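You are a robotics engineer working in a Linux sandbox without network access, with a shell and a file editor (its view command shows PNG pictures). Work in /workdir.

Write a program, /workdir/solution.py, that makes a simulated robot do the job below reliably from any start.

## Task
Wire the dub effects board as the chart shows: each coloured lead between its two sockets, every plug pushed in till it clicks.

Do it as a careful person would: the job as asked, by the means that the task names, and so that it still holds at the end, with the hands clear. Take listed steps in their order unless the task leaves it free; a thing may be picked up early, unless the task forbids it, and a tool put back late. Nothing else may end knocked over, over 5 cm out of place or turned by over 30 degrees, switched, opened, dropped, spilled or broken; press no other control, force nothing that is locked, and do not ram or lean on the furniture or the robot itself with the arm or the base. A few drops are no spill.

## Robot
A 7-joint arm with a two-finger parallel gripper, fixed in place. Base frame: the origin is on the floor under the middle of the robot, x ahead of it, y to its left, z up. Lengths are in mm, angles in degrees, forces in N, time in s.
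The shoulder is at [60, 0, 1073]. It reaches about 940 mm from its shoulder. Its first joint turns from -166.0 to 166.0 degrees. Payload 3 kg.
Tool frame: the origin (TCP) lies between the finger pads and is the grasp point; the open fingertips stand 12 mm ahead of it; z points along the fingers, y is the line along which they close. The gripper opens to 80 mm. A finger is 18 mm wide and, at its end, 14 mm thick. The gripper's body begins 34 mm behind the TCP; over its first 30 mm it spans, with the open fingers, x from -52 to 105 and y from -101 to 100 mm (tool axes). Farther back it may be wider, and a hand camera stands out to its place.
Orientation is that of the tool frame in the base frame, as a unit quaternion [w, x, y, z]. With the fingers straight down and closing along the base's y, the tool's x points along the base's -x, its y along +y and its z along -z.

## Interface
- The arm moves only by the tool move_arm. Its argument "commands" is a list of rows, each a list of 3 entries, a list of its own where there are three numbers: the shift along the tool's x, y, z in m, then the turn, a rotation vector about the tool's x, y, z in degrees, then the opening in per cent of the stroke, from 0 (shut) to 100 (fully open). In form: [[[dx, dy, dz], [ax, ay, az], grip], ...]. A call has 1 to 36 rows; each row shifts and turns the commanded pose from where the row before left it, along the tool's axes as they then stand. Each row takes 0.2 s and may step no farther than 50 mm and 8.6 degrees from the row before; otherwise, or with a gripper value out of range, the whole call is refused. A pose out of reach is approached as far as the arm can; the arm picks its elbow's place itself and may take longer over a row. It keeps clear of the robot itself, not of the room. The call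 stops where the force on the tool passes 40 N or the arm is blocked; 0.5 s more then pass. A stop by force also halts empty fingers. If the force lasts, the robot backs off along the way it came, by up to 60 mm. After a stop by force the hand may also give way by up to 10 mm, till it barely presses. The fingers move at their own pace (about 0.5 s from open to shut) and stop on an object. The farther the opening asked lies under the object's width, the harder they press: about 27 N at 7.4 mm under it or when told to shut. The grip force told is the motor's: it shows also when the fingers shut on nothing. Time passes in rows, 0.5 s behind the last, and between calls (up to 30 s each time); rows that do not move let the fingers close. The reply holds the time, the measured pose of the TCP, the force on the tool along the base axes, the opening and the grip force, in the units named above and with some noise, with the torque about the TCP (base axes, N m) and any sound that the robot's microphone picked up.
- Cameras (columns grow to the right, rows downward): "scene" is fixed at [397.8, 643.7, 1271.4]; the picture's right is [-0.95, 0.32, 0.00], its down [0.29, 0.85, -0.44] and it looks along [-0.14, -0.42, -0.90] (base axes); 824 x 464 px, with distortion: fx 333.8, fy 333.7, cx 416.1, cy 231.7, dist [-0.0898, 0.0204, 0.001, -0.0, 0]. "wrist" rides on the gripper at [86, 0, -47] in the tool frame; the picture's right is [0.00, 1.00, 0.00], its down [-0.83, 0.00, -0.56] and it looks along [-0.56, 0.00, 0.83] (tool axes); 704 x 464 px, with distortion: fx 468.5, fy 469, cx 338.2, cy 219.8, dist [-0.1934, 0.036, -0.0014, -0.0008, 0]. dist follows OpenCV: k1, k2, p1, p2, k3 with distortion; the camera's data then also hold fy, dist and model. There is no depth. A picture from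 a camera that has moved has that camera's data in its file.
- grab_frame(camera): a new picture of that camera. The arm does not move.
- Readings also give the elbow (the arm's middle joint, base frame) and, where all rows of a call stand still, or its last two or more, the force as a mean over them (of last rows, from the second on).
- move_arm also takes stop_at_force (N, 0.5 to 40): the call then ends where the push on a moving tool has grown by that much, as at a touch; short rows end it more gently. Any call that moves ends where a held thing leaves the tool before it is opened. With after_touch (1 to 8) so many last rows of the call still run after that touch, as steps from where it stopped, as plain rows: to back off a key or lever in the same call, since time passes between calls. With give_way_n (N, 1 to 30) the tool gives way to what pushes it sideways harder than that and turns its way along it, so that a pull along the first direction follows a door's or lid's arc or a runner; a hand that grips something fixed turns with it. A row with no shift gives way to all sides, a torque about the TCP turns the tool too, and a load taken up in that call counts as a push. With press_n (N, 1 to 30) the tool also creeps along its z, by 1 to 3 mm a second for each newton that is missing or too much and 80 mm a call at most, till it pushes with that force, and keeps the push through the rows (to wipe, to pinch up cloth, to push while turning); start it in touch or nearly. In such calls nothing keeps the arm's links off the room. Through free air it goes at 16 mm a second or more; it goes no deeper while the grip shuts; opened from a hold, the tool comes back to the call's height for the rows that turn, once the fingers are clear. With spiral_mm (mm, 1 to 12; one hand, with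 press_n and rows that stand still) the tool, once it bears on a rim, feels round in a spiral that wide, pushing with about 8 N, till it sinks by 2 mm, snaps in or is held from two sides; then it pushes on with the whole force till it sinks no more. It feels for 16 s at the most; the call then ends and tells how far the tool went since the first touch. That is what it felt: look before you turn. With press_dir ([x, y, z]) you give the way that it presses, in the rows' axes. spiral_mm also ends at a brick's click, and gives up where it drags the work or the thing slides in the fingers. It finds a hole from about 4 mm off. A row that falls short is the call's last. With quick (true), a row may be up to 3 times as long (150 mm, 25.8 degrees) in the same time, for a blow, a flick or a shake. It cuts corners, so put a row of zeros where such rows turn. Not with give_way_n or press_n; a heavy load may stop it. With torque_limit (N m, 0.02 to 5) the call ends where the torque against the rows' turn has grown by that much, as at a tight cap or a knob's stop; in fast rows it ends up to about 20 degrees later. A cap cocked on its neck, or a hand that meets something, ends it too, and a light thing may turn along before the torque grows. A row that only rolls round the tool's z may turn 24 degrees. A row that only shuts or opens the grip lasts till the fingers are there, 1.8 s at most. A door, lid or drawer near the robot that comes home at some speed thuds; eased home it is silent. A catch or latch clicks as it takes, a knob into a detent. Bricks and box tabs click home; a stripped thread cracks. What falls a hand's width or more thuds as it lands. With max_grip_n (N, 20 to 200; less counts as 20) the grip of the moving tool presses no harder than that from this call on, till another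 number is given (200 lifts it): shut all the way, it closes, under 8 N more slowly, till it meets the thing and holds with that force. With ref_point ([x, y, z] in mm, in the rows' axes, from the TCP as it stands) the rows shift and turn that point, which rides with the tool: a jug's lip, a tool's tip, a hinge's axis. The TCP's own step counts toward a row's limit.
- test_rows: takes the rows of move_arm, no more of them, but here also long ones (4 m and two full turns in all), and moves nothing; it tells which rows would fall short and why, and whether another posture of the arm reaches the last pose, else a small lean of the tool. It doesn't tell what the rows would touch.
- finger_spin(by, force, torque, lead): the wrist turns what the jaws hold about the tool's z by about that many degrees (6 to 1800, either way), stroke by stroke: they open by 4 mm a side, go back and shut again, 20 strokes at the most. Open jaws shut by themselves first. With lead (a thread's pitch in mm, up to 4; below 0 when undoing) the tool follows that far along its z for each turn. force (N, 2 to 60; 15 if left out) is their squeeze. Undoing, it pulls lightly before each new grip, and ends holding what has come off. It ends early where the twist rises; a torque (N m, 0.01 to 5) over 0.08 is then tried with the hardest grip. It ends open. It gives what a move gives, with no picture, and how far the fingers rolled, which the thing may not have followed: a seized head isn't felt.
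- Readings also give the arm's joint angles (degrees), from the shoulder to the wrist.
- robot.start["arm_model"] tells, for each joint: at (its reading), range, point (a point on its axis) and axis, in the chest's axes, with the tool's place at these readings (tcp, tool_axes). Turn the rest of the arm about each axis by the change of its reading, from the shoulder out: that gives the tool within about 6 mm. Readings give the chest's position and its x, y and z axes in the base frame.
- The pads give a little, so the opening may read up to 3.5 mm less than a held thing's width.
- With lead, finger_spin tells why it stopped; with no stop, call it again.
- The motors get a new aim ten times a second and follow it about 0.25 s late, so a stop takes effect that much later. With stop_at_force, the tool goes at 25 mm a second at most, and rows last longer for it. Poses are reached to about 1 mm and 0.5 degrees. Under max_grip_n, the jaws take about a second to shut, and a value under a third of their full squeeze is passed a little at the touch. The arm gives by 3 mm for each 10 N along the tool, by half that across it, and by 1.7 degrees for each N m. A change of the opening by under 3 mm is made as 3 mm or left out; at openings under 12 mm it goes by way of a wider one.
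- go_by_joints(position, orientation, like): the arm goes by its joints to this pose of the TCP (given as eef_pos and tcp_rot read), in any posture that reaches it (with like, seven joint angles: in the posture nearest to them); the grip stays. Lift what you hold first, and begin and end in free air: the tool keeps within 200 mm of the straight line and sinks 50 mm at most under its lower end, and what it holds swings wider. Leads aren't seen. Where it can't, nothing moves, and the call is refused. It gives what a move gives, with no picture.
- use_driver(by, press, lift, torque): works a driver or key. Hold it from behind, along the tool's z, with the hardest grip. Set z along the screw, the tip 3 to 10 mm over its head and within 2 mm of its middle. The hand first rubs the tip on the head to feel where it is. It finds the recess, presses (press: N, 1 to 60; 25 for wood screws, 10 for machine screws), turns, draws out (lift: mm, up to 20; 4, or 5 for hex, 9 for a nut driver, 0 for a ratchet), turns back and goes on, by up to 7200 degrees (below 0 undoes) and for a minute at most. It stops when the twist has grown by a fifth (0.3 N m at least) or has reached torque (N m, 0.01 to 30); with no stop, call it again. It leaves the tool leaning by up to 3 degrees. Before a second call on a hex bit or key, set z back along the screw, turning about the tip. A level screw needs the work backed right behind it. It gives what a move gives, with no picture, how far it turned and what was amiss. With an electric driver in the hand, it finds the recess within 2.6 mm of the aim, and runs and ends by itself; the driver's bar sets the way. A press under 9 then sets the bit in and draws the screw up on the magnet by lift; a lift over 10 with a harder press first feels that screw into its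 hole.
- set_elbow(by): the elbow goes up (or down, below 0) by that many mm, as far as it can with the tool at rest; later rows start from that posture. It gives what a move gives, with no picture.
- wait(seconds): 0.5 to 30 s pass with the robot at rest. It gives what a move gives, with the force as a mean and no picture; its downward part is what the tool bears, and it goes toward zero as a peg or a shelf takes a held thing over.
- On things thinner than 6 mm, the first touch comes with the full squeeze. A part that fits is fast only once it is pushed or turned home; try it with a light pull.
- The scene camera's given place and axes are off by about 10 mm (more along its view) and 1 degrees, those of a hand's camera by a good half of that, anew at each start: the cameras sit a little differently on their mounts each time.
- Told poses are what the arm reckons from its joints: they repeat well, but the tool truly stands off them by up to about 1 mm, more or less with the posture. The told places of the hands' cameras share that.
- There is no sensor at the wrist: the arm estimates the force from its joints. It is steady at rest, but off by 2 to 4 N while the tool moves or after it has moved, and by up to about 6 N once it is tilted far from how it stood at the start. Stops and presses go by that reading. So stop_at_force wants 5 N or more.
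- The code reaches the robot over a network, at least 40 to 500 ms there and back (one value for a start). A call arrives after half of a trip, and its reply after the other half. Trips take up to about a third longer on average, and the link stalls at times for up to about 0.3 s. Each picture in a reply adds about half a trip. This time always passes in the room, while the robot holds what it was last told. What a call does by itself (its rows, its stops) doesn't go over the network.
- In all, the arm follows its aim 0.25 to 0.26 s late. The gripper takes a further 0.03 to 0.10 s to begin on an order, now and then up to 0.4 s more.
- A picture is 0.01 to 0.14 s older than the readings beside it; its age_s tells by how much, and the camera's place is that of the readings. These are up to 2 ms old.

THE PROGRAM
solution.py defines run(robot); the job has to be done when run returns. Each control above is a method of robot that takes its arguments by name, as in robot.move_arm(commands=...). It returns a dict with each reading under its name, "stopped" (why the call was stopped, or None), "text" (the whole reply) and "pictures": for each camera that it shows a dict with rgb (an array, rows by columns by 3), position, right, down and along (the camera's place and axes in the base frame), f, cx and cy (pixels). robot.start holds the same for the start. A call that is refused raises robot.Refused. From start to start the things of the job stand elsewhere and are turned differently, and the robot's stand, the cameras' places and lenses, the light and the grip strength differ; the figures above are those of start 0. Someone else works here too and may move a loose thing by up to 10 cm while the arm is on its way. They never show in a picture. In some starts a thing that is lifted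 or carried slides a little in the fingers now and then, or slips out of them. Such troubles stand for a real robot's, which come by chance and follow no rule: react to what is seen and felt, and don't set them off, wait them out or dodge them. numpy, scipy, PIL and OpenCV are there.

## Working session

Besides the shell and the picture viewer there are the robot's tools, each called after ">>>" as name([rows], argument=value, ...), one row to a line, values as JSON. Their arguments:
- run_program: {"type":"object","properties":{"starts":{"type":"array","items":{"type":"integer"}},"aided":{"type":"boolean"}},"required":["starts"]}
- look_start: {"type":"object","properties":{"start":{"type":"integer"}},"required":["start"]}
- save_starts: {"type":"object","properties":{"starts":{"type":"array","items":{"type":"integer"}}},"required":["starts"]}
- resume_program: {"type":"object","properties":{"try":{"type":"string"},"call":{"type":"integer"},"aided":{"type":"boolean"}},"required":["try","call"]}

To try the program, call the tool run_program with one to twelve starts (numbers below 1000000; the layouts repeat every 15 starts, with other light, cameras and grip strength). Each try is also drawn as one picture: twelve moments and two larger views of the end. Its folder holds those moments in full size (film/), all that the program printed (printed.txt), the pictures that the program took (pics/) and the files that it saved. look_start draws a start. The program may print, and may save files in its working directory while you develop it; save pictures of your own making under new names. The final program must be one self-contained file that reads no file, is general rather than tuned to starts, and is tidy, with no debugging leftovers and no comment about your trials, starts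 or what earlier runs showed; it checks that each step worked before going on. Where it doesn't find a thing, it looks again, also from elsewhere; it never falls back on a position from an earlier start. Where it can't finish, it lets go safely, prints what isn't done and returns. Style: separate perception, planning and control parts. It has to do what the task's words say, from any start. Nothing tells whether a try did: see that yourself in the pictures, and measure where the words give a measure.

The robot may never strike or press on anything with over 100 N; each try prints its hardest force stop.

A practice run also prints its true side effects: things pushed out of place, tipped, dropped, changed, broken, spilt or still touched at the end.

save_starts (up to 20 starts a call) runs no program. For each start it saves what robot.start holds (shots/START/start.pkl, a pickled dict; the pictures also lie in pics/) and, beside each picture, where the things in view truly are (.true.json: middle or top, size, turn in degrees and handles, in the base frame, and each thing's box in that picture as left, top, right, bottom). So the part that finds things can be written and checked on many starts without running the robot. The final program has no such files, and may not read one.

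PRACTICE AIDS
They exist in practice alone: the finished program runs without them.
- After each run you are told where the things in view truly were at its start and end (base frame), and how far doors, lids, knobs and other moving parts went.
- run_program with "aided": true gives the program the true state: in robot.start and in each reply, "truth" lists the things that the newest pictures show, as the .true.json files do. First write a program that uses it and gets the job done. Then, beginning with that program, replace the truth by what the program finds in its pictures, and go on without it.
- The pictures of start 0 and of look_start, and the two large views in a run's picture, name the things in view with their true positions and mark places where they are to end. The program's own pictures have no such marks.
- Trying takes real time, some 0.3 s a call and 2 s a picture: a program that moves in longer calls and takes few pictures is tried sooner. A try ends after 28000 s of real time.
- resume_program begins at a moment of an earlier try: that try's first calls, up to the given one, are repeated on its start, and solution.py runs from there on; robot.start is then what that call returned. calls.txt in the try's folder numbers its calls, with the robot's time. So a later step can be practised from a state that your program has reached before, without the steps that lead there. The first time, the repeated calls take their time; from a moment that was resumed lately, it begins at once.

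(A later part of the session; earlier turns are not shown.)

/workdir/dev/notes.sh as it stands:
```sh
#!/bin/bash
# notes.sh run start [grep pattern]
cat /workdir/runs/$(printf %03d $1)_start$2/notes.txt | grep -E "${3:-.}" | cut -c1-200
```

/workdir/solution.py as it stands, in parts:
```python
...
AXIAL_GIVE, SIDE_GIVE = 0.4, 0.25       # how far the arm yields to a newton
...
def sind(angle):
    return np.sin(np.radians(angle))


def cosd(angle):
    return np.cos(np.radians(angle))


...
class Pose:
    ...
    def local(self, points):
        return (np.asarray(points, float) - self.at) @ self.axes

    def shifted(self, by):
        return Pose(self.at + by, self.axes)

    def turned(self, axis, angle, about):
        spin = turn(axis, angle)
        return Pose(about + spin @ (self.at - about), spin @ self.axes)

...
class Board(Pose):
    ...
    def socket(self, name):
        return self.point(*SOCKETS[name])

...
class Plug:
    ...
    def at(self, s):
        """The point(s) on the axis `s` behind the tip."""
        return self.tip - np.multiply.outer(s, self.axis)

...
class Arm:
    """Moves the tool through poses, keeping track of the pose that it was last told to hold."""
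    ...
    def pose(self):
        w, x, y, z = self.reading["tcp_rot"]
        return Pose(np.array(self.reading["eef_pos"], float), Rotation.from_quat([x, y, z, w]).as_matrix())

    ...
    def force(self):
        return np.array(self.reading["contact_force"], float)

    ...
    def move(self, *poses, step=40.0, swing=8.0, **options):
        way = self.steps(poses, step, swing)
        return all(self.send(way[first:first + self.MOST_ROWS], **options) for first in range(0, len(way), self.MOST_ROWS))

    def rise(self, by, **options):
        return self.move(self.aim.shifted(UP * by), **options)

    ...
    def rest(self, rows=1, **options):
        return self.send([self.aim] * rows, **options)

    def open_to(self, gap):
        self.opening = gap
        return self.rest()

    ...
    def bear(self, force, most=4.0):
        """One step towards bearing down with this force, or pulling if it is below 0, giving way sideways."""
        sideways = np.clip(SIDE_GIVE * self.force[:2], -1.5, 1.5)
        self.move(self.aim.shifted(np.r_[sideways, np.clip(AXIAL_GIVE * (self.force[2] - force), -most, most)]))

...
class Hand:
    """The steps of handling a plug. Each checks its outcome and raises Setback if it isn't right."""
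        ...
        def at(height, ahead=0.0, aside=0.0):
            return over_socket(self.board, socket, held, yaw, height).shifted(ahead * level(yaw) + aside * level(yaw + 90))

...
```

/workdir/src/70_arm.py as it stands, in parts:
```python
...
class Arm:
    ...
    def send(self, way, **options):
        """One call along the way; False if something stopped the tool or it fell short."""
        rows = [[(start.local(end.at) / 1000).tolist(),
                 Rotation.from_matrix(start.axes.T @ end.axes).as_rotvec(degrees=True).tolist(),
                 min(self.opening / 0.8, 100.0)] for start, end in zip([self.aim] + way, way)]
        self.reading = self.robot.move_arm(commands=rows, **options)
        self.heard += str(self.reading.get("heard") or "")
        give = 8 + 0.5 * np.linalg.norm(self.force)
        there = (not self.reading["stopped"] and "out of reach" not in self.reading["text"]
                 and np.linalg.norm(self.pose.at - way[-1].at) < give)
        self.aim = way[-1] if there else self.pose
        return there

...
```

```bash
cd /workdir && awk -F'[][]' '$2>=178 && $2<=246' runs/015_start6/moves.txt | cut -c1-150 | sed 's/move_arm//; s/insert\///; s/q(.*)//' ; echo; awk -F'[][]' '$2>=574 && $2<=603' runs/015_start6/moves.txt | cut -c1-170 | sed 's/move_arm//; s/insert\///; s/q(.*)//'
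```

```text
[178] wire/insert  4 t322 aim[110.8  -0.1 163.1] at[111.1   0.1 141.5] F[-0.1  0.4 -0.3] gap13.9   
[179] feed_pin  5 t324 aim[111.1  -0.4 142.7] at[110.5  -0.5 106.3] F[ 0.8 -0.5  1. ] gap13.9   
[180] feed_pin  5 t326 aim[111.1  -0.4 107.7] at[110.5  -0.3  68.2] F[-0.4  0.6  0.4] gap13.9   
[181] feed_pin  1 t327 aim[111.1  -0.4  69.7] at[110.4  -0.3  68.3] F[-0.5  0.6  0.3] gap13.9   
[182] feed_pin  6 t329 aim[110.4  -0.3  68.3] at[110.6   0.1  61.8] F[1.6 0.1 0.9] gap13.9   stopped in row 5:
[183] feed_pin  1 t329 aim[110.6   0.1  61.8] at[111.1   0.2  61.7] F[ 0.2 -0.8  8.6] gap13.9   
[184] feed_pin  1 t330 aim[111.    0.1  58.6] at[111.1   0.2  61.7] F[ 0.5 -0.6  8.2] gap13.9   
[185] feed_pin  1 t331 aim[111.   -0.1  58.4] at[111.9   0.3  61.7] F[ 0.8 -1.8 10.7] gap13.9   
[186] feed_pin  2 t332 aim[111.2  -0.2  58.1] at[112.3  -1.5  67.3] F[ 1.4 -0.7 -0.9] gap13.9   
[187] feed_pin  7 t334 aim[111.1  -0.4  67.7] at[113.1  -3.2  61.7] F[0.3 0.3 1.6] gap13.9   stopped in row 6:
[188] feed_pin  1 t335 aim[113.1  -3.2  61.7] at[113.2  -2.9  61.7] F[-0.2 -2.1  9.7] gap13.9   
[189] feed_pin  1 t336 aim[113.2  -3.1  58.8] at[113.2  -2.9  61.7] F[-0.1 -2.   9.5] gap13.9   
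[190] feed_pin  1 t336 aim[113.1  -3.6  59. ] at[112.8  -3.4  61.6] F[1.7 1.6 7.2] gap13.9   
[191] feed_pin  2 t337 aim[113.1  -4.1  59.2] at[112.2  -3.1  67.6] F[-0.   1.1 -1.5] gap13.9   
[192] feed_pin  7 t339 aim[112.5  -2.7  67.7] at[112.6   2.1  61.5] F[0.7 0.7 0.1] gap13.9   stopped in row 6:
[193] feed_pin  1 t340 aim[112.6   2.1  61.5] at[112.8   2.3  61.5] F[ 0.3 -1.6  8.8] gap13.9   
[194] feed_pin  1 t341 aim[112.8   2.3  58. ] at[113.6   2.1  61.5] F[-0.2 -1.6 12.1] gap13.9   
[195] feed_pin  1 t342 aim[112.9   1.9  57.9] at[113.4   1.9  61.5] F[1.4 0.6 6.6] gap13.9   
[196] feed_pin  2 t343 aim[112.8   1.5  59.1] at[112.8   1.1  67.5] F[ 0.8 -0.4 -1.1] gap13.9   
[197] feed_pin  7 t345 aim[112.5   1.9  67.7] at[108.   -0.5  61.5] F[2.  0.8 0.5] gap13.9   stopped in row 7:
[198] feed_pin  1 t345 aim[108.   -0.5  61.5] at[109.1  -0.1  60.7] F[ 1.5 -1.6  6.8] gap13.9   
[199] feed_pin  1 t346 aim[108.5  -0.3  58.1] at[109.2   0.   60.6] F[ 0.6 -2.2 10.3] gap13.9   
[200] feed_pin  1 t347 aim[108.9  -0.7  57.2] at[109.9  -0.6  60.8] F[-0.1  1.1  6.1] gap13.9   
[201] feed_pin  3 t348 aim[109.1  -1.2  57.8] at[109.   -0.8  67.4] F[ 0.6  0.3 -1. ] gap13.9   
[202] feed_pin  8 t350 aim[108.4  -0.4  67.7] at[115.   -0.7  60.9] F[-0.8 -1.1  2.7] gap13.9   stopped in row
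[203] feed_pin  1 t351 aim[115.   -0.7  60.9] at[115.   -0.5  60.9] F[-0.3 -3.6  7.5] gap13.9   
[204] feed_pin  1 t352 aim[114.8  -1.   58.4] at[115.   -0.8  60.9] F[-0.6 -1.6  8.8] gap13.9   
[205] feed_pin  1 t353 aim[114.7  -1.9  57.8] at[115.   -0.8  60.9] F[-0.7 -1.7  8.6] gap13.9   
[206] feed_pin  3 t354 aim[114.6  -2.3  57.7] at[113.3  -0.5  67.8] F[ 2.3  0.6 -0.6] gap13.9   
[207] feed_pin  7 t356 aim[113.8  -0.4  67.7] at[109.6  -2.   61. ] F[0.1 0.4 1.4] gap13.9   stopped in row 7:
[208] feed_pin  1 t357 aim[109.6  -2.   61. ] at[109.7  -2.   60.7] F[-0.2 -2.2  8.8] gap13.9   
[209] feed_pin  1 t358 aim[109.6  -1.9  58. ] at[109.7  -2.   60.7] F[-0.2 -2.1  8.8] gap13.9   
[210] feed_pin  1 t358 aim[109.6  -2.5  57.9] at[109.6  -2.2  60.7] F[ 0.6 -0.6  9. ] gap13.9   
[211] feed_pin  2 t359 aim[109.5  -3.   57.8] at[109.2  -2.9  66.8] F[-0.1 -0.4 -0.7] gap13.9   
[212] feed_pin  7 t361 aim[109.7  -2.7  67.7] at[110.    1.6  61.2] F[-0.   0.8  2. ] gap13.9   stopped in row
[213] feed_pin  1 t362 aim[110.    1.6  61.2] at[109.9   2.   60.9] F[ 2.5 -1.7  9.7] gap13.9   
[214] feed_pin  1 t363 aim[110.    1.9  58.4] at[110.    1.9  60.9] F[ 1.1 -1.  10.2] gap13.9   
[215] feed_pin  1 t364 aim[110.6   1.4  58.7] at[110.    1.9  61. ] F[ 1.1 -0.4  7.5] gap13.9   
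[216] feed_pin  2 t365 aim[110.9   1.2  59.2] at[108.5   2.1  67.1] F[ 0.8  0.7 -0.8] gap13.9   
[217] feed_pin  8 t367 aim[109.7   1.9  67.7] at[115.8  -0.9  61. ] F[1.3 0.6 2.5] gap13.9   stopped in row 7:
[218] feed_pin  1 t368 aim[115.8  -0.9  61. ] at[115.9  -0.7  61. ] F[ 1.1 -1.6 11.1] gap13.9   
[219] feed_pin  1 t368 aim[116.1  -0.8  58.4] at[115.9  -0.7  61. ] F[ 1.3 -0.8  8.6] gap13.9   
[220] feed_pin  1 t369 aim[116.4  -1.2  59.3] at[116.2  -0.8  60.9] F[0.9 0.1 7.6] gap13.9   
[221] feed_pin  2 t370 aim[116.7  -1.4  59.1] at[116.6  -0.1  67.1] F[ 0.5  0.1 -0.2] gap13.9   
[222] feed_pin  10 t372 aim[116.3  -0.4  67.7] at[105.9  -0.3  61.1] F[ 0.4  0.3 -0.5] gap13.9   stopped in ro
[223] feed_pin  1 t373 aim[105.9  -0.3  61.1] at[106.1  -0.1  60.7] F[ 0.3 -2.5 10.4] gap13.9   
[224] feed_pin  1 t374 aim[106.   -0.3  57.3] at[106.1  -0.1  60.8] F[-0.1 -2.1  8.3] gap13.9   
[225] feed_pin  1 t375 aim[106.1  -0.9  57.9] at[106.   -0.3  60.8] F[0.8 0.1 6.2] gap13.9   
[226] feed_pin  3 t376 aim[106.1  -1.4  57.6] at[106.   -0.3  67.1] F[ 0.6  2.1 -1.6] gap13.9   
[227] wire/insert  8 t378 aim[105.9  -0.4  67.7] at[105.9  -0.8 127.8] F[ 0.4 -0.4  0.1] gap13.9   
[228] wire/insert  7 t380 aim[105.9  -0.4 127.7] at[111.5   3.1 137.6] F[-0.3  0.3  0.3] gap13.9   
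[230] measure_grip  2 t382 aim[111.8   3.1 137.7] at[111.9   2.9 161.9] F[ 1.3  0.6 -1.9] gap13.9   
[232] wire/insert  5 t385 aim[111.8   3.1 162.7] at[112.3   4.2 141.6] F[ 0.1 -0.8  0.5] gap13.9   
[233] feed_pin  5 t386 aim[112.3   3.9 141.5] at[112.8   4.1 105.9] F[-0.1  0.4  1.1] gap13.9   
[234] feed_pin  5 t388 aim[112.3   3.9 106.5] at[111.9   4.4  68. ] F[0.5 0.4 1.8] gap13.9   
[235] feed_pin  1 t389 aim[112.3   3.9  68.5] at[112.    4.2  68.1] F[0.4 0.4 1.7] gap13.9   
[236] feed_pin  7 t391 aim[112.    4.2  68.1] at[112.5   3.6  54.1] F[0.8 0.  1.9] gap13.9   
[237] push_home  1 t392 aim[112.3   3.9  53.5] at[112.7   3.9  50.8] F[-2.  -1.3  2.6] gap13.9   
[238] push_home  1 t393 aim[112.5   3.9  49.5] at[112.7   3.8  49.2] F[-1.1 -3.8  9.1] gap13.9   
[239] push_home  1 t394 aim[112.    3.6  45.5] at[112.6   3.   44.1] F[1.4 0.3 6. ] gap13.9   
[240] push_home  1 t394 aim[111.7   2.6  41.5] at[112.8   3.1  43.1] F[ 1.  -3.1 16.1] gap13.9   
[241] push_home  1 t395 aim[112.1   2.7  37.5] at[112.8   2.9  41.5] F[ 2.1 -2.5 17.8] gap13.9   
[242] push_home  1 t396 aim[112.3   1.9  35.6] at[112.9   2.9  41.3] F[-0.1 -1.6 17.2] gap13.9   
[243] push_home  11 t399 aim[112.8   1.3  34.3] at[114.2   1.9  37.3] F[ 3.3 -1.4  6.8] gap13.9   
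[244] push_home  1 t400 aim[112.8   1.3  34.3] at[113.8   1.7  34.1] F[ 0.8  0.2 10.4] gap13.9   
[245] push_home  1 t400 aim[113.7   1.   30.3] at[113.8   1.8  30.4] F[ 1.9 -0.9 13.3] gap13.9  snap 
[246] push_home  1 t401 aim[113.9   1.   26.3] at[113.8   1.7  30.4] F[0.8 3.5 2.5] gap13.9   

[574] feed_pin  6 t976 aim[-19.    0.1  67.5] at[-18.6  -0.1  53.9] F[-2.3  0.1  0.4] gap13.9   
[575] push_home  1 t977 aim[-18.3  -0.2  53.4] at[-18.8   0.2  50.7] F[-1.   1.   3.4] gap13.9   
[576] push_home  1 t978 aim[-18.9  -0.1  49.4] at[-19.1  -0.1  46.2] F[-0.8 -0.1  3.1] gap13.9   
[577] push_home  1 t979 aim[-19.1   0.1  45.4] at[-18.9   0.   42.6] F[-0.5 -1.8  4.1] gap13.9   
[578] push_home  1 t980 aim[-19.3   0.1  41.4] at[-19.   -0.1  41.2] F[ 1.3 -2.3 12.8] gap13.9   
[579] push_home  1 t980 aim[-19.5  -0.4  37.4] at[-19.    0.   40.1] F[ 1.9 -3.  18.7] gap13.9   
[580] push_home  1 t981 aim[-19.1  -0.9  34.1] at[-19.   -0.2  36.9] F[-1.3 -0.8 10.9] gap13.9   
[581] push_home  1 t982 aim[-18.6  -1.7  33.2] at[-18.8  -0.6  34.7] F[-0.5  0.2 13.3] gap13.9   
[582] push_home  1 t983 aim[-19.   -1.9  29.2] at[-19.   -0.2  33.9] F[-1.2 -1.9 19.9] gap13.9   
[583] push_home  1 t984 aim[-19.1  -1.8  26.1] at[-18.9  -0.3  33.9] F[-1.1 -2.1 19.8] gap13.9   
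[584] push_home  11 t986 aim[-19.4  -2.3  25.7] at[-19.1  -0.3  33. ] F[-0.6 -1.8 16.9] gap13.9   
[585] push_home  1 t987 aim[-19.4  -2.3  25.7] at[-19.2  -0.4  33. ] F[ 0.1 -1.7 21.9] gap13.9   
[586] push_home  12 t990 aim[-19.6  -2.8  24.1] at[-19.1  -0.5  31.6] F[ 0.5 -0.6 18.2] gap13.9   
[587] push_home  1 t991 aim[-19.6  -2.8  24.1] at[-19.1  -0.6  31.6] F[ 0.9  0.6 20.4] gap13.9   
[588] push_home  19 t996 aim[-19.4  -2.9  22.9] at[-19.2  -0.6  29.5] F[ 2.5  1.1 18.9] gap13.9   
[589] push_home  1 t996 aim[-19.4  -2.9  22.9] at[-19.2  -0.6  29.4] F[-1.1  0.1 19.3] gap13.9   
[590] push_home  1 t997 aim[-18.8  -2.6  22.1] at[-19.2  -0.6  29.5] F[1.5 3.7 3.7] gap13.9   
[591] grip_standing  1 t998 aim[-19.1  -2.6  28.6] at[-19.   -0.7  29.6] F[0.3 0.1 2.4] gap24.0   
[592] grip_standing  2 t999 aim[-19.1  -2.6  28.6] at[-26.    0.3  31.5] F[ 3.1 -1.1  2.5] gap24.0   
[593] grip_standing  1 t1000 aim[-26.   -0.   30.7] at[-26.7  -0.4  31.6] F[ 1.7 -1.3  3.2] gap13.9   
[594] push_home  1 t1001 aim[-26.   -0.   30.7] at[-26.7  -0.4  31.6] F[ 1.5 -4.3 13.5] gap13.9   
[595] push_home  1 t1002 aim[-25.6  -0.3  26.7] at[-26.6  -0.5  31.6] F[ 0.2 -3.6 20.4] gap13.9   
[596] push_home  11 t1005 aim[-25.2  -1.4  23.7] at[-26.7  -0.6  30.8] F[ 0.3 -0.8 16.1] gap13.9   
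[597] push_home  1 t1006 aim[-25.2  -1.4  23.7] at[-26.7  -0.4  30.7] F[ 0.9 -2.5 22. ] gap13.9   
[598] push_home  12 t1009 aim[-25.1  -1.6  21.7] at[-26.6  -0.5  29.3] F[-1.5 -1.9 21.7] gap13.9   
[599] push_home  1 t1010 aim[-25.1  -1.6  21.7] at[-26.6  -0.5  29.3] F[-1.6 -2.1 21.7] gap13.9   
[600] push_home  19 t1014 aim[-25.5  -2.1  22. ] at[-27.   -0.6  28.1] F[ 2.3 -2.3 17. ] gap13.9   
[601] push_home  1 t1015 aim[-25.5  -2.1  22. ] at[-27.   -0.6  28.1] F[ 0.4 -0.4 21.1] gap13.9   
[602] push_home  1 t1016 aim[-24.9  -2.7  20.4] at[-26.9  -0.8  28.1] F[0.8 5.4 2.4] gap13.9   
[603] pull_out  1 t1016 aim[-24.8  -2.7  27.7] at[-26.7  -0.7  28.7] F[-0.1  4.5  1.4] gap13.9   
```

```bash
cd /workdir && cat > tmp/t44.py <<'E'
import re,glob,sys,numpy as np
for d in sorted(sum((glob.glob(f'/workdir/runs/{r}_start*') for r in sys.argv[1:]),[])):
    cur=[]; 
    for l in list(open(d+'/moves.txt'))+['[0] x']:
        if 'push_home' in l:
            m=re.match(r'\[(\d+)\] \S+ move_arm (\d+) t\d+ aim\[(.*?)\] at\[(.*?)\] F\[(.*?)\]',l); f=lambda s:np.array(s.split(),float)
            cur.append((int(m[1]),int(m[2]),f(m[3]),f(m[4]),f(m[5]),'snap' in l))
        elif cur:
            ok=any(c[5] for c in cur); rocks=sum(c[1]>1 for c in cur); k=[i for i,c in enumerate(cur) if c[5]]; k=k[0] if k else len(cur)-2
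            if rocks or not ok or len(sys.argv)<2: print(d[-10:],cur[0][0],ok,'rocks',rocks,'u,v',np.round(cur[0][3][:2]),' '.join(f"{c[3][2]:.0f}:{c[4][2]:.0f}"+('*' if c[1]>1 else '') for c in cur[:k+1]),'side',np.round((cur[-1][2]-cur[-1][3])[:2],1),cur[k][4][:2],cur[-1][4][:2])
            else: print(d[-10:],cur[0][0],'plain',' '.join(f"{c[3][2]:.0f}:{c[4][2]:.0f}" for c in cur[k-2:k+1]),'side',np.round((cur[-1][2]-cur[-1][3])[:2],1),cur[k][4][:2],cur[-1][4][:2])
            cur=[]
E
python3 tmp/t44.py 015 | cut -c5-220
```

```text
start2 55 plain 34:10 30:8 27:12 side [-0.7 -1.4] [-3.7 -1.4] [-1.6  4.2]
start2 125 plain 37:9 33:9 30:13 side [-0.2 -1.1] [0.9 0.1] [1.  3.4]
start2 172 plain 36:10 31:11 28:13 side [ 0.1 -1.2] [ 1.3 -0.2] [2.  3.5]
start2 215 plain 38:10 34:9 31:12 side [-0.5 -0.9] [-0.2 -1.8] [1.6 3.6]
start2 276 plain 34:10 31:12 27:12 side [-0.2 -1.2] [-2.5 -1.4] [0.8 4. ]
start2 319 plain 33:14 30:13 27:14 side [-0.7 -1.8] [ 0.5 -0.5] [1.  2.8]
start2 366 plain 37:15 32:10 28:9 side [ 0.4 -1.2] [-1.1 -0. ] [-1.1  1.6]
start2 410 True rocks 1 u,v [73.  0.] 44:3 40:3 38:10 36:16 36:17 32:7* 30:10 27:15 side [-0.8 -0.1] [-1.5 -1.2] [0.9 3.3]
start2 458 plain 37:17 33:10 28:9 side [ 0.8 -1. ] [-0.9 -1.3] [-0.5  3.2]
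start2 505 plain 35:10 30:10 28:11 side [-0.8 -1.5] [-0.4 -0.6] [0.4 1.9]
start3 54 plain 35:12 31:8 28:12 side [-1.4 -0.9] [-1.1  0.1] [0.1 4. ]
start3 98 plain 36:10 33:11 30:14 side [-0.6 -0.7] [-0.2 -1.2] [-0.   2.5]
start3 146 plain 34:11 30:9 27:13 side [-0.3 -0.1] [ 1.4 -1. ] [1.4 3.8]
start3 190 plain 33:9 29:9 26:12 side [ 0.7 -1.3] [-0.1 -0.8] [0.3 1.9]
start3 238 plain 34:9 30:10 28:15 side [-0.9 -1.4] [-0.5 -2.1] [2.3 2.6]
start3 282 True rocks 1 u,v [108.  80.] 43:5 40:6 36:7 35:14 35:17 33:13* 30:14 26:13 25:15 side [-0.6 -1.4] [-0.4 -2. ] [0.2 1.6]
start3 330 plain 37:12 31:9 28:10 side [ 0.3 -1.5] [ 0.9 -1. ] [1.1 2.2]
start3 371 True rocks 1 u,v [-56.  80.] 50:3 48:7 43:4 43:14 41:15 41:18 36:8* 33:9 30:12 side [ 0.8 -1.2] [ 0.2 -0.5] [0.1 2.2]
start3 419 plain 34:9 30:9 28:14 side [-1.2 -1.1] [-0.1  0.8] [-1.2  2.5]
start3 472 plain 33:11 29:12 27:15 side [ 0.6 -0.4] [ 0.1 -2.7] [-0.4  3.2]
start3 517 plain 38:17 33:9 28:9 side [-0.3 -0.5] [1.  0.9] [-0.5  1.9]
start4 54 plain 34:8 30:9 28:13 side [-0.2 -0.6] [-1.1 -0.9] [-1.8  1.8]
start4 198 plain 37:14 32:9 28:9 side [-0.1 -1.3] [ 1.3 -2.5] [1.6 2.2]
start4 243 plain 29:9 25:10 23:13 side [ 0.9 -1.7] [-0.9 -0.9] [0.3 2.7]
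start4 292 plain 36:10 32:9 29:12 side [-1.5 -1.4] [ 1.7 -1.4] [1.6 2.8]
start4 336 plain 32:11 29:11 26:16 side [-0.1 -1.5] [ 1.3 -3.6] [1.4 2.7]
start4 387 plain 34:9 30:10 29:14 side [-0.7 -1.6] [-1.  -2.1] [-0.6  3.5]
start4 433 plain 32:9 29:12 26:14 side [-1.6 -1.6] [-1.1 -1.1] [0.9 3.2]
start4 482 plain 38:14 33:9 29:8 side [-0.6 -2.3] [0.2 1.1] [0.  2.7]
start4 525 plain 36:11 31:10 30:15 side [-0.6 -2. ] [ 0.6 -1.3] [-0.8  5.4]
start4 576 plain 37:10 34:14 32:14 side [-0.6 -2. ] [-1.1 -2.3] [-2.5  2.7]
start5 54 plain 34:8 30:9 27:11 side [ 0.1 -0.6] [ 0.7 -2.1] [0.2 1.6]
start5 97 True rocks 2 u,v [50. 80.] 51:3 48:4 44:5 43:11 42:15 37:11 36:15 35:21 35:18* 35:22 30:12* side [-0.3 -2.6] [-2.1  1. ] [0.9 2.8]
start5 148 plain 37:17 32:10 28:10 side [-0.7 -1.9] [1.4 2.3] [-0.1  2.9]
start5 191 plain 30:9 26:8 24:14 side [-0.9 -0.9] [ 1.5 -3.5] [0.4 1.7]
start5 238 plain 33:7 28:9 26:11 side [-0.6 -1.1] [ 0.6 -1.7] [1.1 0.3]
start5 299 plain 32:12 29:14 28:17 side [ 0.4 -1.3] [-0.9 -2. ] [0.5 4. ]
start5 347 plain 34:11 28:10 26:16 side [-0.5 -0.8] [-2.6 -1.8] [-1.2  3.5]
start5 393 True rocks 3 u,v [73.  0.] 44:1 43:6 40:11 37:10 36:18 36:21 34:15* 34:19 31:12* 28:17 28:16 26:19 25:20 25:20 23:13* side [-2.2 -2.6] [0.1 1.4] [1.3 5.1]
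start5 450 plain 32:12 29:12 26:14 side [-0.2 -1.6] [-0.5 -1.9] [-1.3  3.3]
start5 494 plain 30:14 29:14 26:16 side [-0.2 -1.5] [ 2.  -0.2] [-0.8  4. ]
start6 67 plain 36:8 32:9 29:14 side [-0.3 -1.6] [ 0.8 -0.8] [0.6 3. ]
start6 135 plain 34:9 29:8 27:14 side [-0.2 -1.1] [ 0.9 -2.2] [-0.8  3.2]
start6 237 True rocks 1 u,v [113.   4.] 51:3 49:9 44:6 43:16 42:18 41:17 37:7* 34:10 30:13 side [ 0.1 -0.7] [ 1.9 -0.9] [0.8 3.5]
start6 285 plain 39:12 36:13 33:11 side [-0.4 -1.6] [0.8 0.3] [0.5 0.4]
start6 337 plain 35:13 31:12 28:13 side [-0.6 -1.3] [2.3 0.8] [0.9 4. ]
start6 385 plain 33:11 30:13 28:16 side [-0.6 -1.7] [ 1.8 -0.1] [2.6 3.9]
start6 434 plain 35:10 31:10 28:16 side [ 0.2 -0.8] [-1.2 -1.1] [-0.3  5.1]
start6 479 plain 37:12 34:13 32:15 side [-0.1 -0.1] [ 0.2 -2.5] [-0.9  1.8]
start6 527 True rocks 1 u,v [-106.   80.] 47:4 43:5 40:8 39:13 38:18 37:20 33:10* 31:14 27:13 side [ 1.4 -1.7] [-2.3  0.4] [-0.8  2.5]
start6 575 False rocks 3 u,v [-19.   0.] 51:3 46:3 43:4 41:13 40:19 37:11 35:13 34:20 34:20 33:17* 33:22 32:18* 32:20 30:19* 29:19 side [ 0.4 -2. ] [-1.1  0.1] [1.5 3.7]
start6 594 False rocks 3 u,v [-27.  -0.] 32:14 32:20 31:16* 31:22 29:22* 29:22 28:17* 28:21 side [ 2.  -1.9] [ 0.4 -0.4] [0.8 5.4]
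start6 620 plain 32:12 28:9 25:12 side [-0.5 -0.3] [-0.8 -1.6] [0.9 3.2]
start7 55 plain 32:10 29:12 27:13 side [-0.1 -2.3] [ 0.8 -0.8] [0.3 2.8]
start7 101 plain 31:10 27:10 25:14 side [-0.2 -0.6] [0.1 0.3] [-0.1  3.7]
start7 149 plain 35:10 30:9 28:11 side [ 0.  -1.7] [0.8 1.3] [0.7 0.4]
start7 193 plain 35:16 30:11 27:9 side [ 0.2 -1.8] [-0.9  1.2] [0.4 3.1]
start7 241 plain 38:10 33:10 31:14 side [-0.2 -1.7] [ 1.4 -2. ] [0.6 2.1]
start7 285 plain 34:16 32:18 31:18 side [-0.4 -2.3] [-0.3  0.7] [0.5 3.5]
start7 337 plain 35:11 30:10 29:14 side [ 0.6 -1.9] [-1.1 -0.1] [0.4 3.4]
start7 380 False rocks 3 u,v [-51.  80.] 60:14 60:18 60:15* 60:21 60:19* 60:20 60:20* 60:22 side [ 1.1 -1.6] [ 2.3 -1.1] [-1.1  4. ]
start7 399 False rocks 3 u,v [-51.  78.] 60:11 60:18 60:19* 60:19 60:17* 60:22 60:22* 60:22 side [ 0.9 -2.2] [-0.5 -1.2] [0.4 3.9]
start7 418 False rocks 3 u,v [-51.  83.] 60:13 60:18 60:17* 60:20 60:21* 60:20 60:20* 60:19 side [-0.1 -2.5] [1. 1.] [0.8 3.1]
start7 475 plain 39:17 34:11 30:10 side [-0.4 -1.2] [0.6 0.1] [-0.   2.3]
start7 528 plain 31:11 27:11 24:14 side [ 0.9 -0.5] [ 0.1 -2.2] [0.7 3.8]
start7 577 False rocks 3 u,v [-107.   80.] 48:2 46:6 42:5 39:7 38:14 37:16 37:19 32:8* 31:14 31:20 30:18* 30:20 28:18* 28:21 side [-0.2 -2.1] [-0.6 -1.6] [-1.5  4.7]
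start7 595 plain 32:15 30:12 27:18 side [ 1.1 -0.3] [ 1.9 -3.3] [-1.4  4.4]
start7 648 False rocks 3 u,v [-114.   80.] 51:3 48:4 44:5 43:10 42:17 39:10* 37:14 36:17 35:14* 35:20 34:14* 34:20 side [ 1.1 -1.4] [ 0.7 -2.8] [-2.1  2.9]
start7 664 plain 35:11 34:15 32:15 side [ 1.8 -1.1] [ 0.5 -0.4] [-1.6  3.6]
start7 705 plain 42:16 37:10 33:10 side [ 1.4 -0.8] [-0.6 -0.7] [-1.1  3. ]
start7 735 False rocks 0 u,v [-113.   80.] 37:9 36:16 36:20 side [ 0.9 -0.4] [ 0.6 -3.1] [-1.   5.9]
start8 54 True rocks 1 u,v [-111.   -0.] 50:6 46:5 44:9 42:14 41:17 38:10* 35:12 31:12 side [ 0.9 -2.7] [ 0.6 -0.1] [0.5 2.6]
start8 99 plain 36:11 32:13 30:16 side [ 0.3 -1.8] [-0.7 -0.1] [1.3 4.4]
start8 159 True rocks 1 u,v [112.  -0.] 48:3 47:8 42:8 40:12 39:16 39:20 36:11* 32:14 29:14 side [ 0.3 -1.2] [0.6 0.2] [1.6 3.4]
start8 208 plain 34:11 30:12 27:13 side [ 0.9 -2.5] [-1.1 -0.4] [1.4 4.2]
start8 272 plain 44:17 39:11 35:11 side [-0.8 -1.2] [0.2 0.1] [1.6 3.1]
start8 316 False rocks 3 u,v [112.  80.] 42:6 38:6 35:7 34:12 32:17 32:18 29:12* 28:16 27:19 27:21 26:18* 26:20 25:17* 25:21 side [ 0.5 -3.2] [ 0.1 -0.9] [2.1 4.9]
start8 334 False rocks 3 u,v [111.  80.] 34:10 34:18 34:19* 34:19 33:16* 33:20 33:21* 33:22 side [ 0.4 -3. ] [-2.5 -2.4] [1.7 4.5]
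start8 359 True rocks 1 u,v [112.  78.] 49:4 46:6 43:7 42:14 41:17 40:20 36:10* 34:14 31:12 side [ 0.  -1.9] [-0.6 -0.5] [0.2 2.8]
start8 408 True rocks 1 u,v [-50.  80.] 48:3 46:8 41:8 40:17 40:17 38:12* 34:11 31:12 28:14 side [ 1.3 -1.5] [-1.6  0.6] [0.4 2.2]
start8 456 plain 29:15 27:16 25:15 side [-0.4 -1.2] [-0.3 -1.4] [1.1 2.1]
start8 505 plain 35:12 31:14 29:14 side [ 1.1 -2.1] [ 0.8 -2.2] [1.  1.3]
start8 549 True rocks 1 u,v [-20.  -0.] 46:5 44:7 40:8 39:14 38:17 37:20 37:19 34:13* 31:12 27:12 side [-1.  -2.5] [1.  0.4] [ 0.1 -0.4]
start9 56 plain 38:9 34:9 31:14 side [ 0.3 -0.3] [0.1 0.4] [2.1 2.3]
start9 99 plain 31:12 28:12 24:12 side [-0.3 -1.2] [ 0.5 -0.5] [0.4 2.7]
start9 190 plain 39:10 35:10 32:14 side [ 1.  -0.9] [-0.  -3.1] [-2.   2.8]
start9 230 True rocks 1 u,v [-119.    0.] 52:3 50:8 45:6 42:12 42:18 38:11* 35:11 31:12 side [ 0.6 -0.5] [0.7 0.1] [-1.6  0.6]
start9 274 plain 29:11 26:11 23:14 side [ 0.4 -1.2] [-0.3  0.1] [-1.   3.6]
start9 452 plain 35:12 31:11 28:13 side [-0.2 -1.2] [-1.2 -0.5] [0.1 3.7]
start9 495 plain 28:15 26:17 25:17 side [-1.2 -2. ] [ 0.6 -0. ] [0.4 2.4]
start9 546 plain 36:11 32:11 30:14 side [ 0.3 -2. ] [ 1.2 -2.9] [-1.6  2.1]
start9 614 plain 37:12 32:11 30:17 side [-0.6 -0.6] [ 0.6 -2.8] [-0.6  4.2]
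```

```bash
cd /workdir && dev/notes.sh 15 8 | sed -n 1,16p; dev/notes.sh 15 8 | awk -F'[][]' '$2>=296 && $2<=372'; awk -F'[][]' '$2>=44 && $2<=56' runs/015_start8/moves.txt | cut -c1-170; ls runs/015_start8; head -c 300 runs/015_start8/calls.txt
```

```text
[11] find_board [511.0763343332947, 326.9636655548774, 769.8986019884632] -44.98938468153496 [6.48291468461686, 1.8523179547780557, 11.074264511626847, 0.006219891055584218, 0.004738951623821264, 0.00
[19] find_leads red(-250,8,-32) yellow(382,-42,-32) green(-490,65,-32) white(-340,21,-32) blue(256,39,-32)
[23] look_round red (-250,8,-32) ['(-281,-20,-33)h-59d-0s1.00', '(-246,2,-33)h-58d-1s0.99'] T:(-281,-22,-33)t90 (-245,1,-33)t90
[25] plug_again (-281,-21,-33)h-59d-1s1.00 T:(-281,-22,-33)t90 (-245,1,-33)t90
[27] plug_again (-282,-20,-33)h-59d-2s0.97 T:(-281,-22,-33)t90 (-245,1,-33)t90
[31] pick open28 slide0 cost0.5 yaw-59 dz0.4 t55 at(-289,-9,12) F(0,-3,2) gap13.6 q(46,35,18,119,-21,29,4)
[34] held_plug sw89 reach53.1 grip(0.0,5.4) tip[53.1 -0.7  6.3] sc1.10 n2 T:sw90 reach54.1 grip(0.0,5.1) tip[54.1 -0.5  5.3]
[38] swing_upright t73 at(-205,-35,61) F(-1,-2,1) gap13.9 q(40,25,22,125,-42,46,-41)
[41] held_plug sw3 reach54.8 grip(-6.2,6.0) tip[-3.4 -0.6 60.8] sc1.24 n2 T:sw2 reach55.0 grip(-5.3,5.9) tip[-3.4  0.  60.9]
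[44] lay_out t88 at(-118,0,140) F(1,0,1) gap13.9 q(25,15,23,126,-9,40,-80)
[48] held_plug sw3 reach55.2 grip(-6.9,6.1) tip[-3.6 -0.1 61.2] sc1.37 n2 T:sw3 reach54.6 grip(-5.9,6.0) tip[-3.1 -0.2 60.5]
[53] feed_pin SAMPLER OUT yaw0 t102 at(-111,0,53) F(-3,-4,4) gap13.9 q(27,26,19,127,-10,29,-82)
[61]    ! move_arm  snap t112 at(-112,-1,31) F(0,0,12) gap13.9 q(28,29,18,127,-11,26,-82)
[62] push_home SAMPLER OUT True t113 at(-112,-1,31) F(2,2,4) gap13.9 q(28,29,18,127,-11,26,-81)
[67] height_in_socket SAMPLER OUT 3.0
[71] look_round red (-290,0,345) ['(-291,103,-34)h119d-0s0.99'] T:(-118,-1,10)t1 (-291,101,-32)t90
[296] pick open28 slide0 cost0.0 yaw-31 dz-0.3 t608 at(303,20,12) F(0,0,1) gap13.8 q(5,48,7,92,-8,41,-90)
[299] held_plug sw77 reach52.2 grip(1.5,-1.0) tip[52.4 -0.3 10.5] sc1.19 n2 T:sw79 reach52.7 grip(1.2,-0.6) tip[53.  -0.1  9.5]
[303] swing_upright t627 at(204,-35,53) F(-1,-2,0) gap13.9 q(30,36,-20,107,35,56,33)
[306] held_plug sw2 reach46.5 grip(-0.3,5.7) tip[ 1.   0.7 52.2] sc1.22 n2 T:sw2 reach45.9 grip(0.2,5.7) tip[ 1.8  0.6 51.6]
[310] held_plug sw2 reach46.4 grip(-0.2,5.7) tip[ 1.6  0.4 52.1] sc1.34 n2 T:sw2 reach46.6 grip(0.2,5.7) tip[ 1.5 -0.1 52.3]
[315] feed_pin RETURN yaw-180 t646 at(112,80,44) F(0,-2,3) gap13.9 q(47,42,-21,101,18,40,62)
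[330] push_home RETURN False t669 at(113,79,25) F(5,2,7) gap13.9 q(48,44,-22,101,20,38,62)
[333] grip_standing t674 at(111,80,34) F(0,-2,2) gap13.9 q(46,43,-20,100,21,40,60)
[342] push_home RETURN False t691 at(112,79,34) F(4,2,6) gap13.9 q(45,42,-19,101,20,39,60)
[349] pull_out t699 at(113,78,105) F(0,-2,2) gap13.9 q(47,35,-22,101,17,47,62)
[353] held_plug sw1 reach53.7 grip(0.5,5.7) tip[ 1.9  1.8 59.3] sc1.27 n2 T:sw3 reach53.9 grip(-0.4,5.7) tip[ 2.3  0.1 59.6]
[358] feed_pin RETURN yaw150 t714 at(112,78,51) F(-2,-3,2) gap13.9 q(50,42,-25,100,22,43,89)
[367]    ! move_arm  snap t725 at(112,79,31) F(-1,0,12) gap13.9 q(50,44,-24,100,23,40,89)
[368] push_home RETURN True t726 at(112,79,30) F(2,2,4) gap13.9 q(50,44,-24,100,23,40,89)
[44] wire/lay_out move_arm 23 t88 aim[-290.   -0.  345.] at[-118.1    0.3  139.6] F[0.6 0.4 1.1] gap13.9 q(25,15,23,126,-9,40,-80)  
[45] wire/insert move_arm 4 t89 aim[-118.   -0.  140.] at[-111.4    0.2  135.7] F[-0.6 -2.1  2.3] gap13.9 q(23,16,24,127,-5,39,-85)  
[47] insert/measure_grip move_arm 2 t91 aim[-111.5   -0.6  135.5] at[-111.3   -0.1  160.4] F[ 0.3 -1.3  1.7] gap13.9 q(22,13,25,126,-4,42,-86)  
[49] wire/insert move_arm 4 t95 aim[-111.5   -0.6  160.5] at[-111.2    0.2  141. ] F[ 1.5 -1.2  2.3] gap13.9 q(22,15,25,127,-4,40,-86)  
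[50] insert/feed_pin move_arm 5 t96 aim[-110.8   -0.1  140.9] at[-110.4    0.4  105.7] F[-0.5 -1.2  2.6] gap13.9 q(26,19,21,127,-6,35,-85)  
[51] insert/feed_pin move_arm 5 t99 aim[-110.8   -0.1  105.9] at[-111.4   -0.1   67.6] F[-0.7 -2.3  2.5] gap13.9 q(27,24,20,127,-8,31,-83)  
[52] insert/feed_pin move_arm 1 t100 aim[-110.8   -0.1   67.9] at[-111.3   -0.1   67.7] F[-0.8 -2.3  2.3] gap13.9 q(27,24,20,127,-8,31,-83)  
[53] insert/feed_pin move_arm 7 t102 aim[-111.3   -0.1   67.7] at[-111.    -0.2   53.1] F[ 0.7 -4.4  3.8] gap13.9 q(27,26,19,127,-10,29,-82)  
[54] insert/push_home move_arm 1 t103 aim[-110.8   -0.1   52.9] at[-110.9   -0.5   50.1] F[ 1.1 -0.7  6.2] gap13.9 q(27,26,18,127,-10,28,-82)  
[55] insert/push_home move_arm 1 t104 aim[-110.6   -1.2   48.9] at[-110.8   -0.4   46.5] F[0.3 0.6 5.3] gap13.9 q(27,26,18,127,-10,27,-82)  
[56] insert/push_home move_arm 1 t105 aim[-110.3   -1.4   44.9] at[-110.7   -0.4   43.6] F[-1.6 -3.3  9.4] gap13.9 q(28,27,18,127,-10,28,-82)  
calls.txt
film
film.png
log.pkl
moves.txt
notes.txt
pics
printed.txt
solution.py
1 0.2 s grab_frame
2 3.3 s move_arm
3 3.7 s grab_frame
4 5.8 s move_arm
5 6.0 s grab_frame
6 8.8 s move_arm
7 9.1 s grab_frame
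8 11.9 s move_arm
9 12.3 s grab_frame
10 15.1 s move_arm
11 15.3 s grab_frame
12 19.6 s move_arm
13 19.9 s grab_frame
14 21.6 s move_arm
15 21.9 s grab_frame
16 25.3 s move_
```

```bash
cd /workdir && grep find_board runs/015_start8/notes.txt && cat > dev/exp_push.py <<'E'

np.set_printoptions(precision=2, suppress=True, linewidth=200)
def run(robot):
    import re
    arm=Arm(robot); b=Board([511.0763343332947, 326.9636655548774, 769.8986019884632],-44.98938468153496); hand=Hand(arm,b); arm.opening=0.0
    mouth=b.socket("SAMPLER OUT"); P0=arm.pose; f=open('exp.txt','w')
    def log(tag):
        P=arm.pose; T=np.array(arm.reading['wrist_torque'])@P0.axes
        rv=lambda Q:Rotation.from_matrix(P0.axes.T@Q.axes).as_rotvec(degrees=True)
        print(tag,f"t{arm.reading['time']:.0f} aim{b.local(arm.aim.at)} at{b.local(P.at)} rot aim{rv(arm.aim)[:2]} at{rv(P)[:2]} F{arm.force@b.axes} T{T} {arm.reading.get('heard') or ''}",file=f,flush=True)
    def down(force,side,most=4.0):
        s=np.clip(side*arm.force[:2],-1.5,1.5)
        return np.r_[s,np.clip(AXIAL_GIVE*(arm.force[2]-force),-most,most)]
    def push(kind):
        clicks=arm.heard.count('snap'); stuck=0
        for i in range(16):
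            before=arm.pose.at[2]; A=arm.aim.shifted(down(21,0.25 if kind=='A' else 0))
            if kind in 'CD':
                ax,ay=(1.0,1.5) if kind=='C' else (2.0,2.0)
                arm.move(*[A.turned(A.axes[:,0],ax*sind(k),mouth).turned(A.axes[:,1],ay*cosd(k),mouth) for k in range(0,361,60)],A,swing=3)
            else: arm.move(A)
            log('  '+kind)
            if arm.heard.count('snap')>clicks: break
            if arm.force[2]>16 and arm.pose.at[2]>before-0.7:
                stuck+=1
                if stuck>2: break
                if kind in 'AB':
                    k=stuck%2
                    arm.move(*[arm.aim.turned(arm.aim.axes[:,k],w*(2,3)[k],mouth) for w in (1,-1,0)],swing=1.5); log('  rock'+'xy'[k])
                    if arm.heard.count('snap')>clicks: break
        arm.bear(3.0,most=9.0); log('  relax')
    def pull():
        for _ in range(14):
            if arm.pose.at[2]>P0.at[2]-4: break
            arm.bear(-21)
        log('  pulled'); arm.move(P0); arm.rest(2); log('  back')
    log('start')
    for roll,kind in ((0,'B'),(0,'C'),(1.5,'B'),(1.5,'C'),(-1.5,'B'),(-1.5,'C'),(-1.5,'D'),(0,'A')):
        print('== roll',roll,kind,file=f)
        arm.move(P0.turned(P0.axes[:,0],roll,mouth)); push(kind); pull()
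    arm.open_to(24); arm.rise(100)
E
cat src/*.py dev/exp_push.py > solution.py
```

```text
[11] find_board [511.0763343332947, 326.9636655548774, 769.8986019884632] -44.98938468153496 [6.48291468461686, 1.8523179547780557, 11.074264511626847, 0.006219891055584218, 0.004738951623821264, 0.005455493726947571]
```

>>> resume_program(try="015_start8", call=53)

```text
start 8: the program ran to its end; ended at 285 s after 134 calls; force stops 0; side effects: none; picture: runs/016_start8/film.png
truly, at the start (base frame, mm): green patch lead middle [304.0, 772.0, 733.0]; green plug middle [203.0, 714.0, 737.0], turned -50.0 degrees; green plug middle [228.0, 683.0, 737.0], turned -50.0 degrees; white patch lead middle [354.0, 668.0, 734.0]; white plug middle [253.0, 610.0, 737.0], turned -49.0 degrees; white plug middle [278.0, 576.0, 738.0], turned -50.0 degrees; red patch lead middle [345.0, 618.0, 735.0]; red plug middle [297.0, 510.0, 737.0], turned -14.0 degrees; red plug middle [338.0, 501.0, 737.0], turned -12.0 degrees; blue patch lead middle [739.0, 279.0, 738.0]; blue plug middle [679.0, 180.0, 737.0], turned -22.0 degrees; blue plug middle [716.0, 165.0, 737.0], turned -22.0 degrees; yellow patch lead middle [761.0, 138.0, 733.0]; yellow plug middle [711.0, 32.0, 737.0], turned -15.0 degrees; yellow plug middle [750.0, 21.0, 737.0], turned -15.0 degrees
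truly, at the end (base frame, mm): green patch lead middle [304.0, 772.0, 733.0]; green plug middle [203.0, 714.0, 737.0], turned -50.0 degrees; green plug middle [228.0, 683.0, 737.0], turned -50.0 degrees; white patch lead middle [289.0, 502.0, 736.0]; white plug middle [244.0, 608.0, 738.0], turned 12.0 degrees; white plug middle [273.0, 618.0, 738.0], turned 18.0 degrees; red patch lead middle [349.0, 456.0, 795.0]; red plug middle [424.0, 411.0, 800.0], turned 71.0 degrees; red plug middle [375.0, 600.0, 739.0], turned 169.0 degrees; blue patch lead middle [739.0, 279.0, 738.0]; blue plug middle [679.0, 180.0, 737.0], turned -22.0 degrees; blue plug middle [716.0, 165.0, 737.0], turned -22.0 degrees; yellow patch lead middle [761.0, 138.0, 733.0]; yellow plug middle [711.0, 32.0, 737.0], turned -15.0 degrees; yellow plug middle [750.0, 21.0, 737.0], turned -15.0 degrees; patch chart middle [817.0, 515.0, 863.0], turned -32.0 degrees
```

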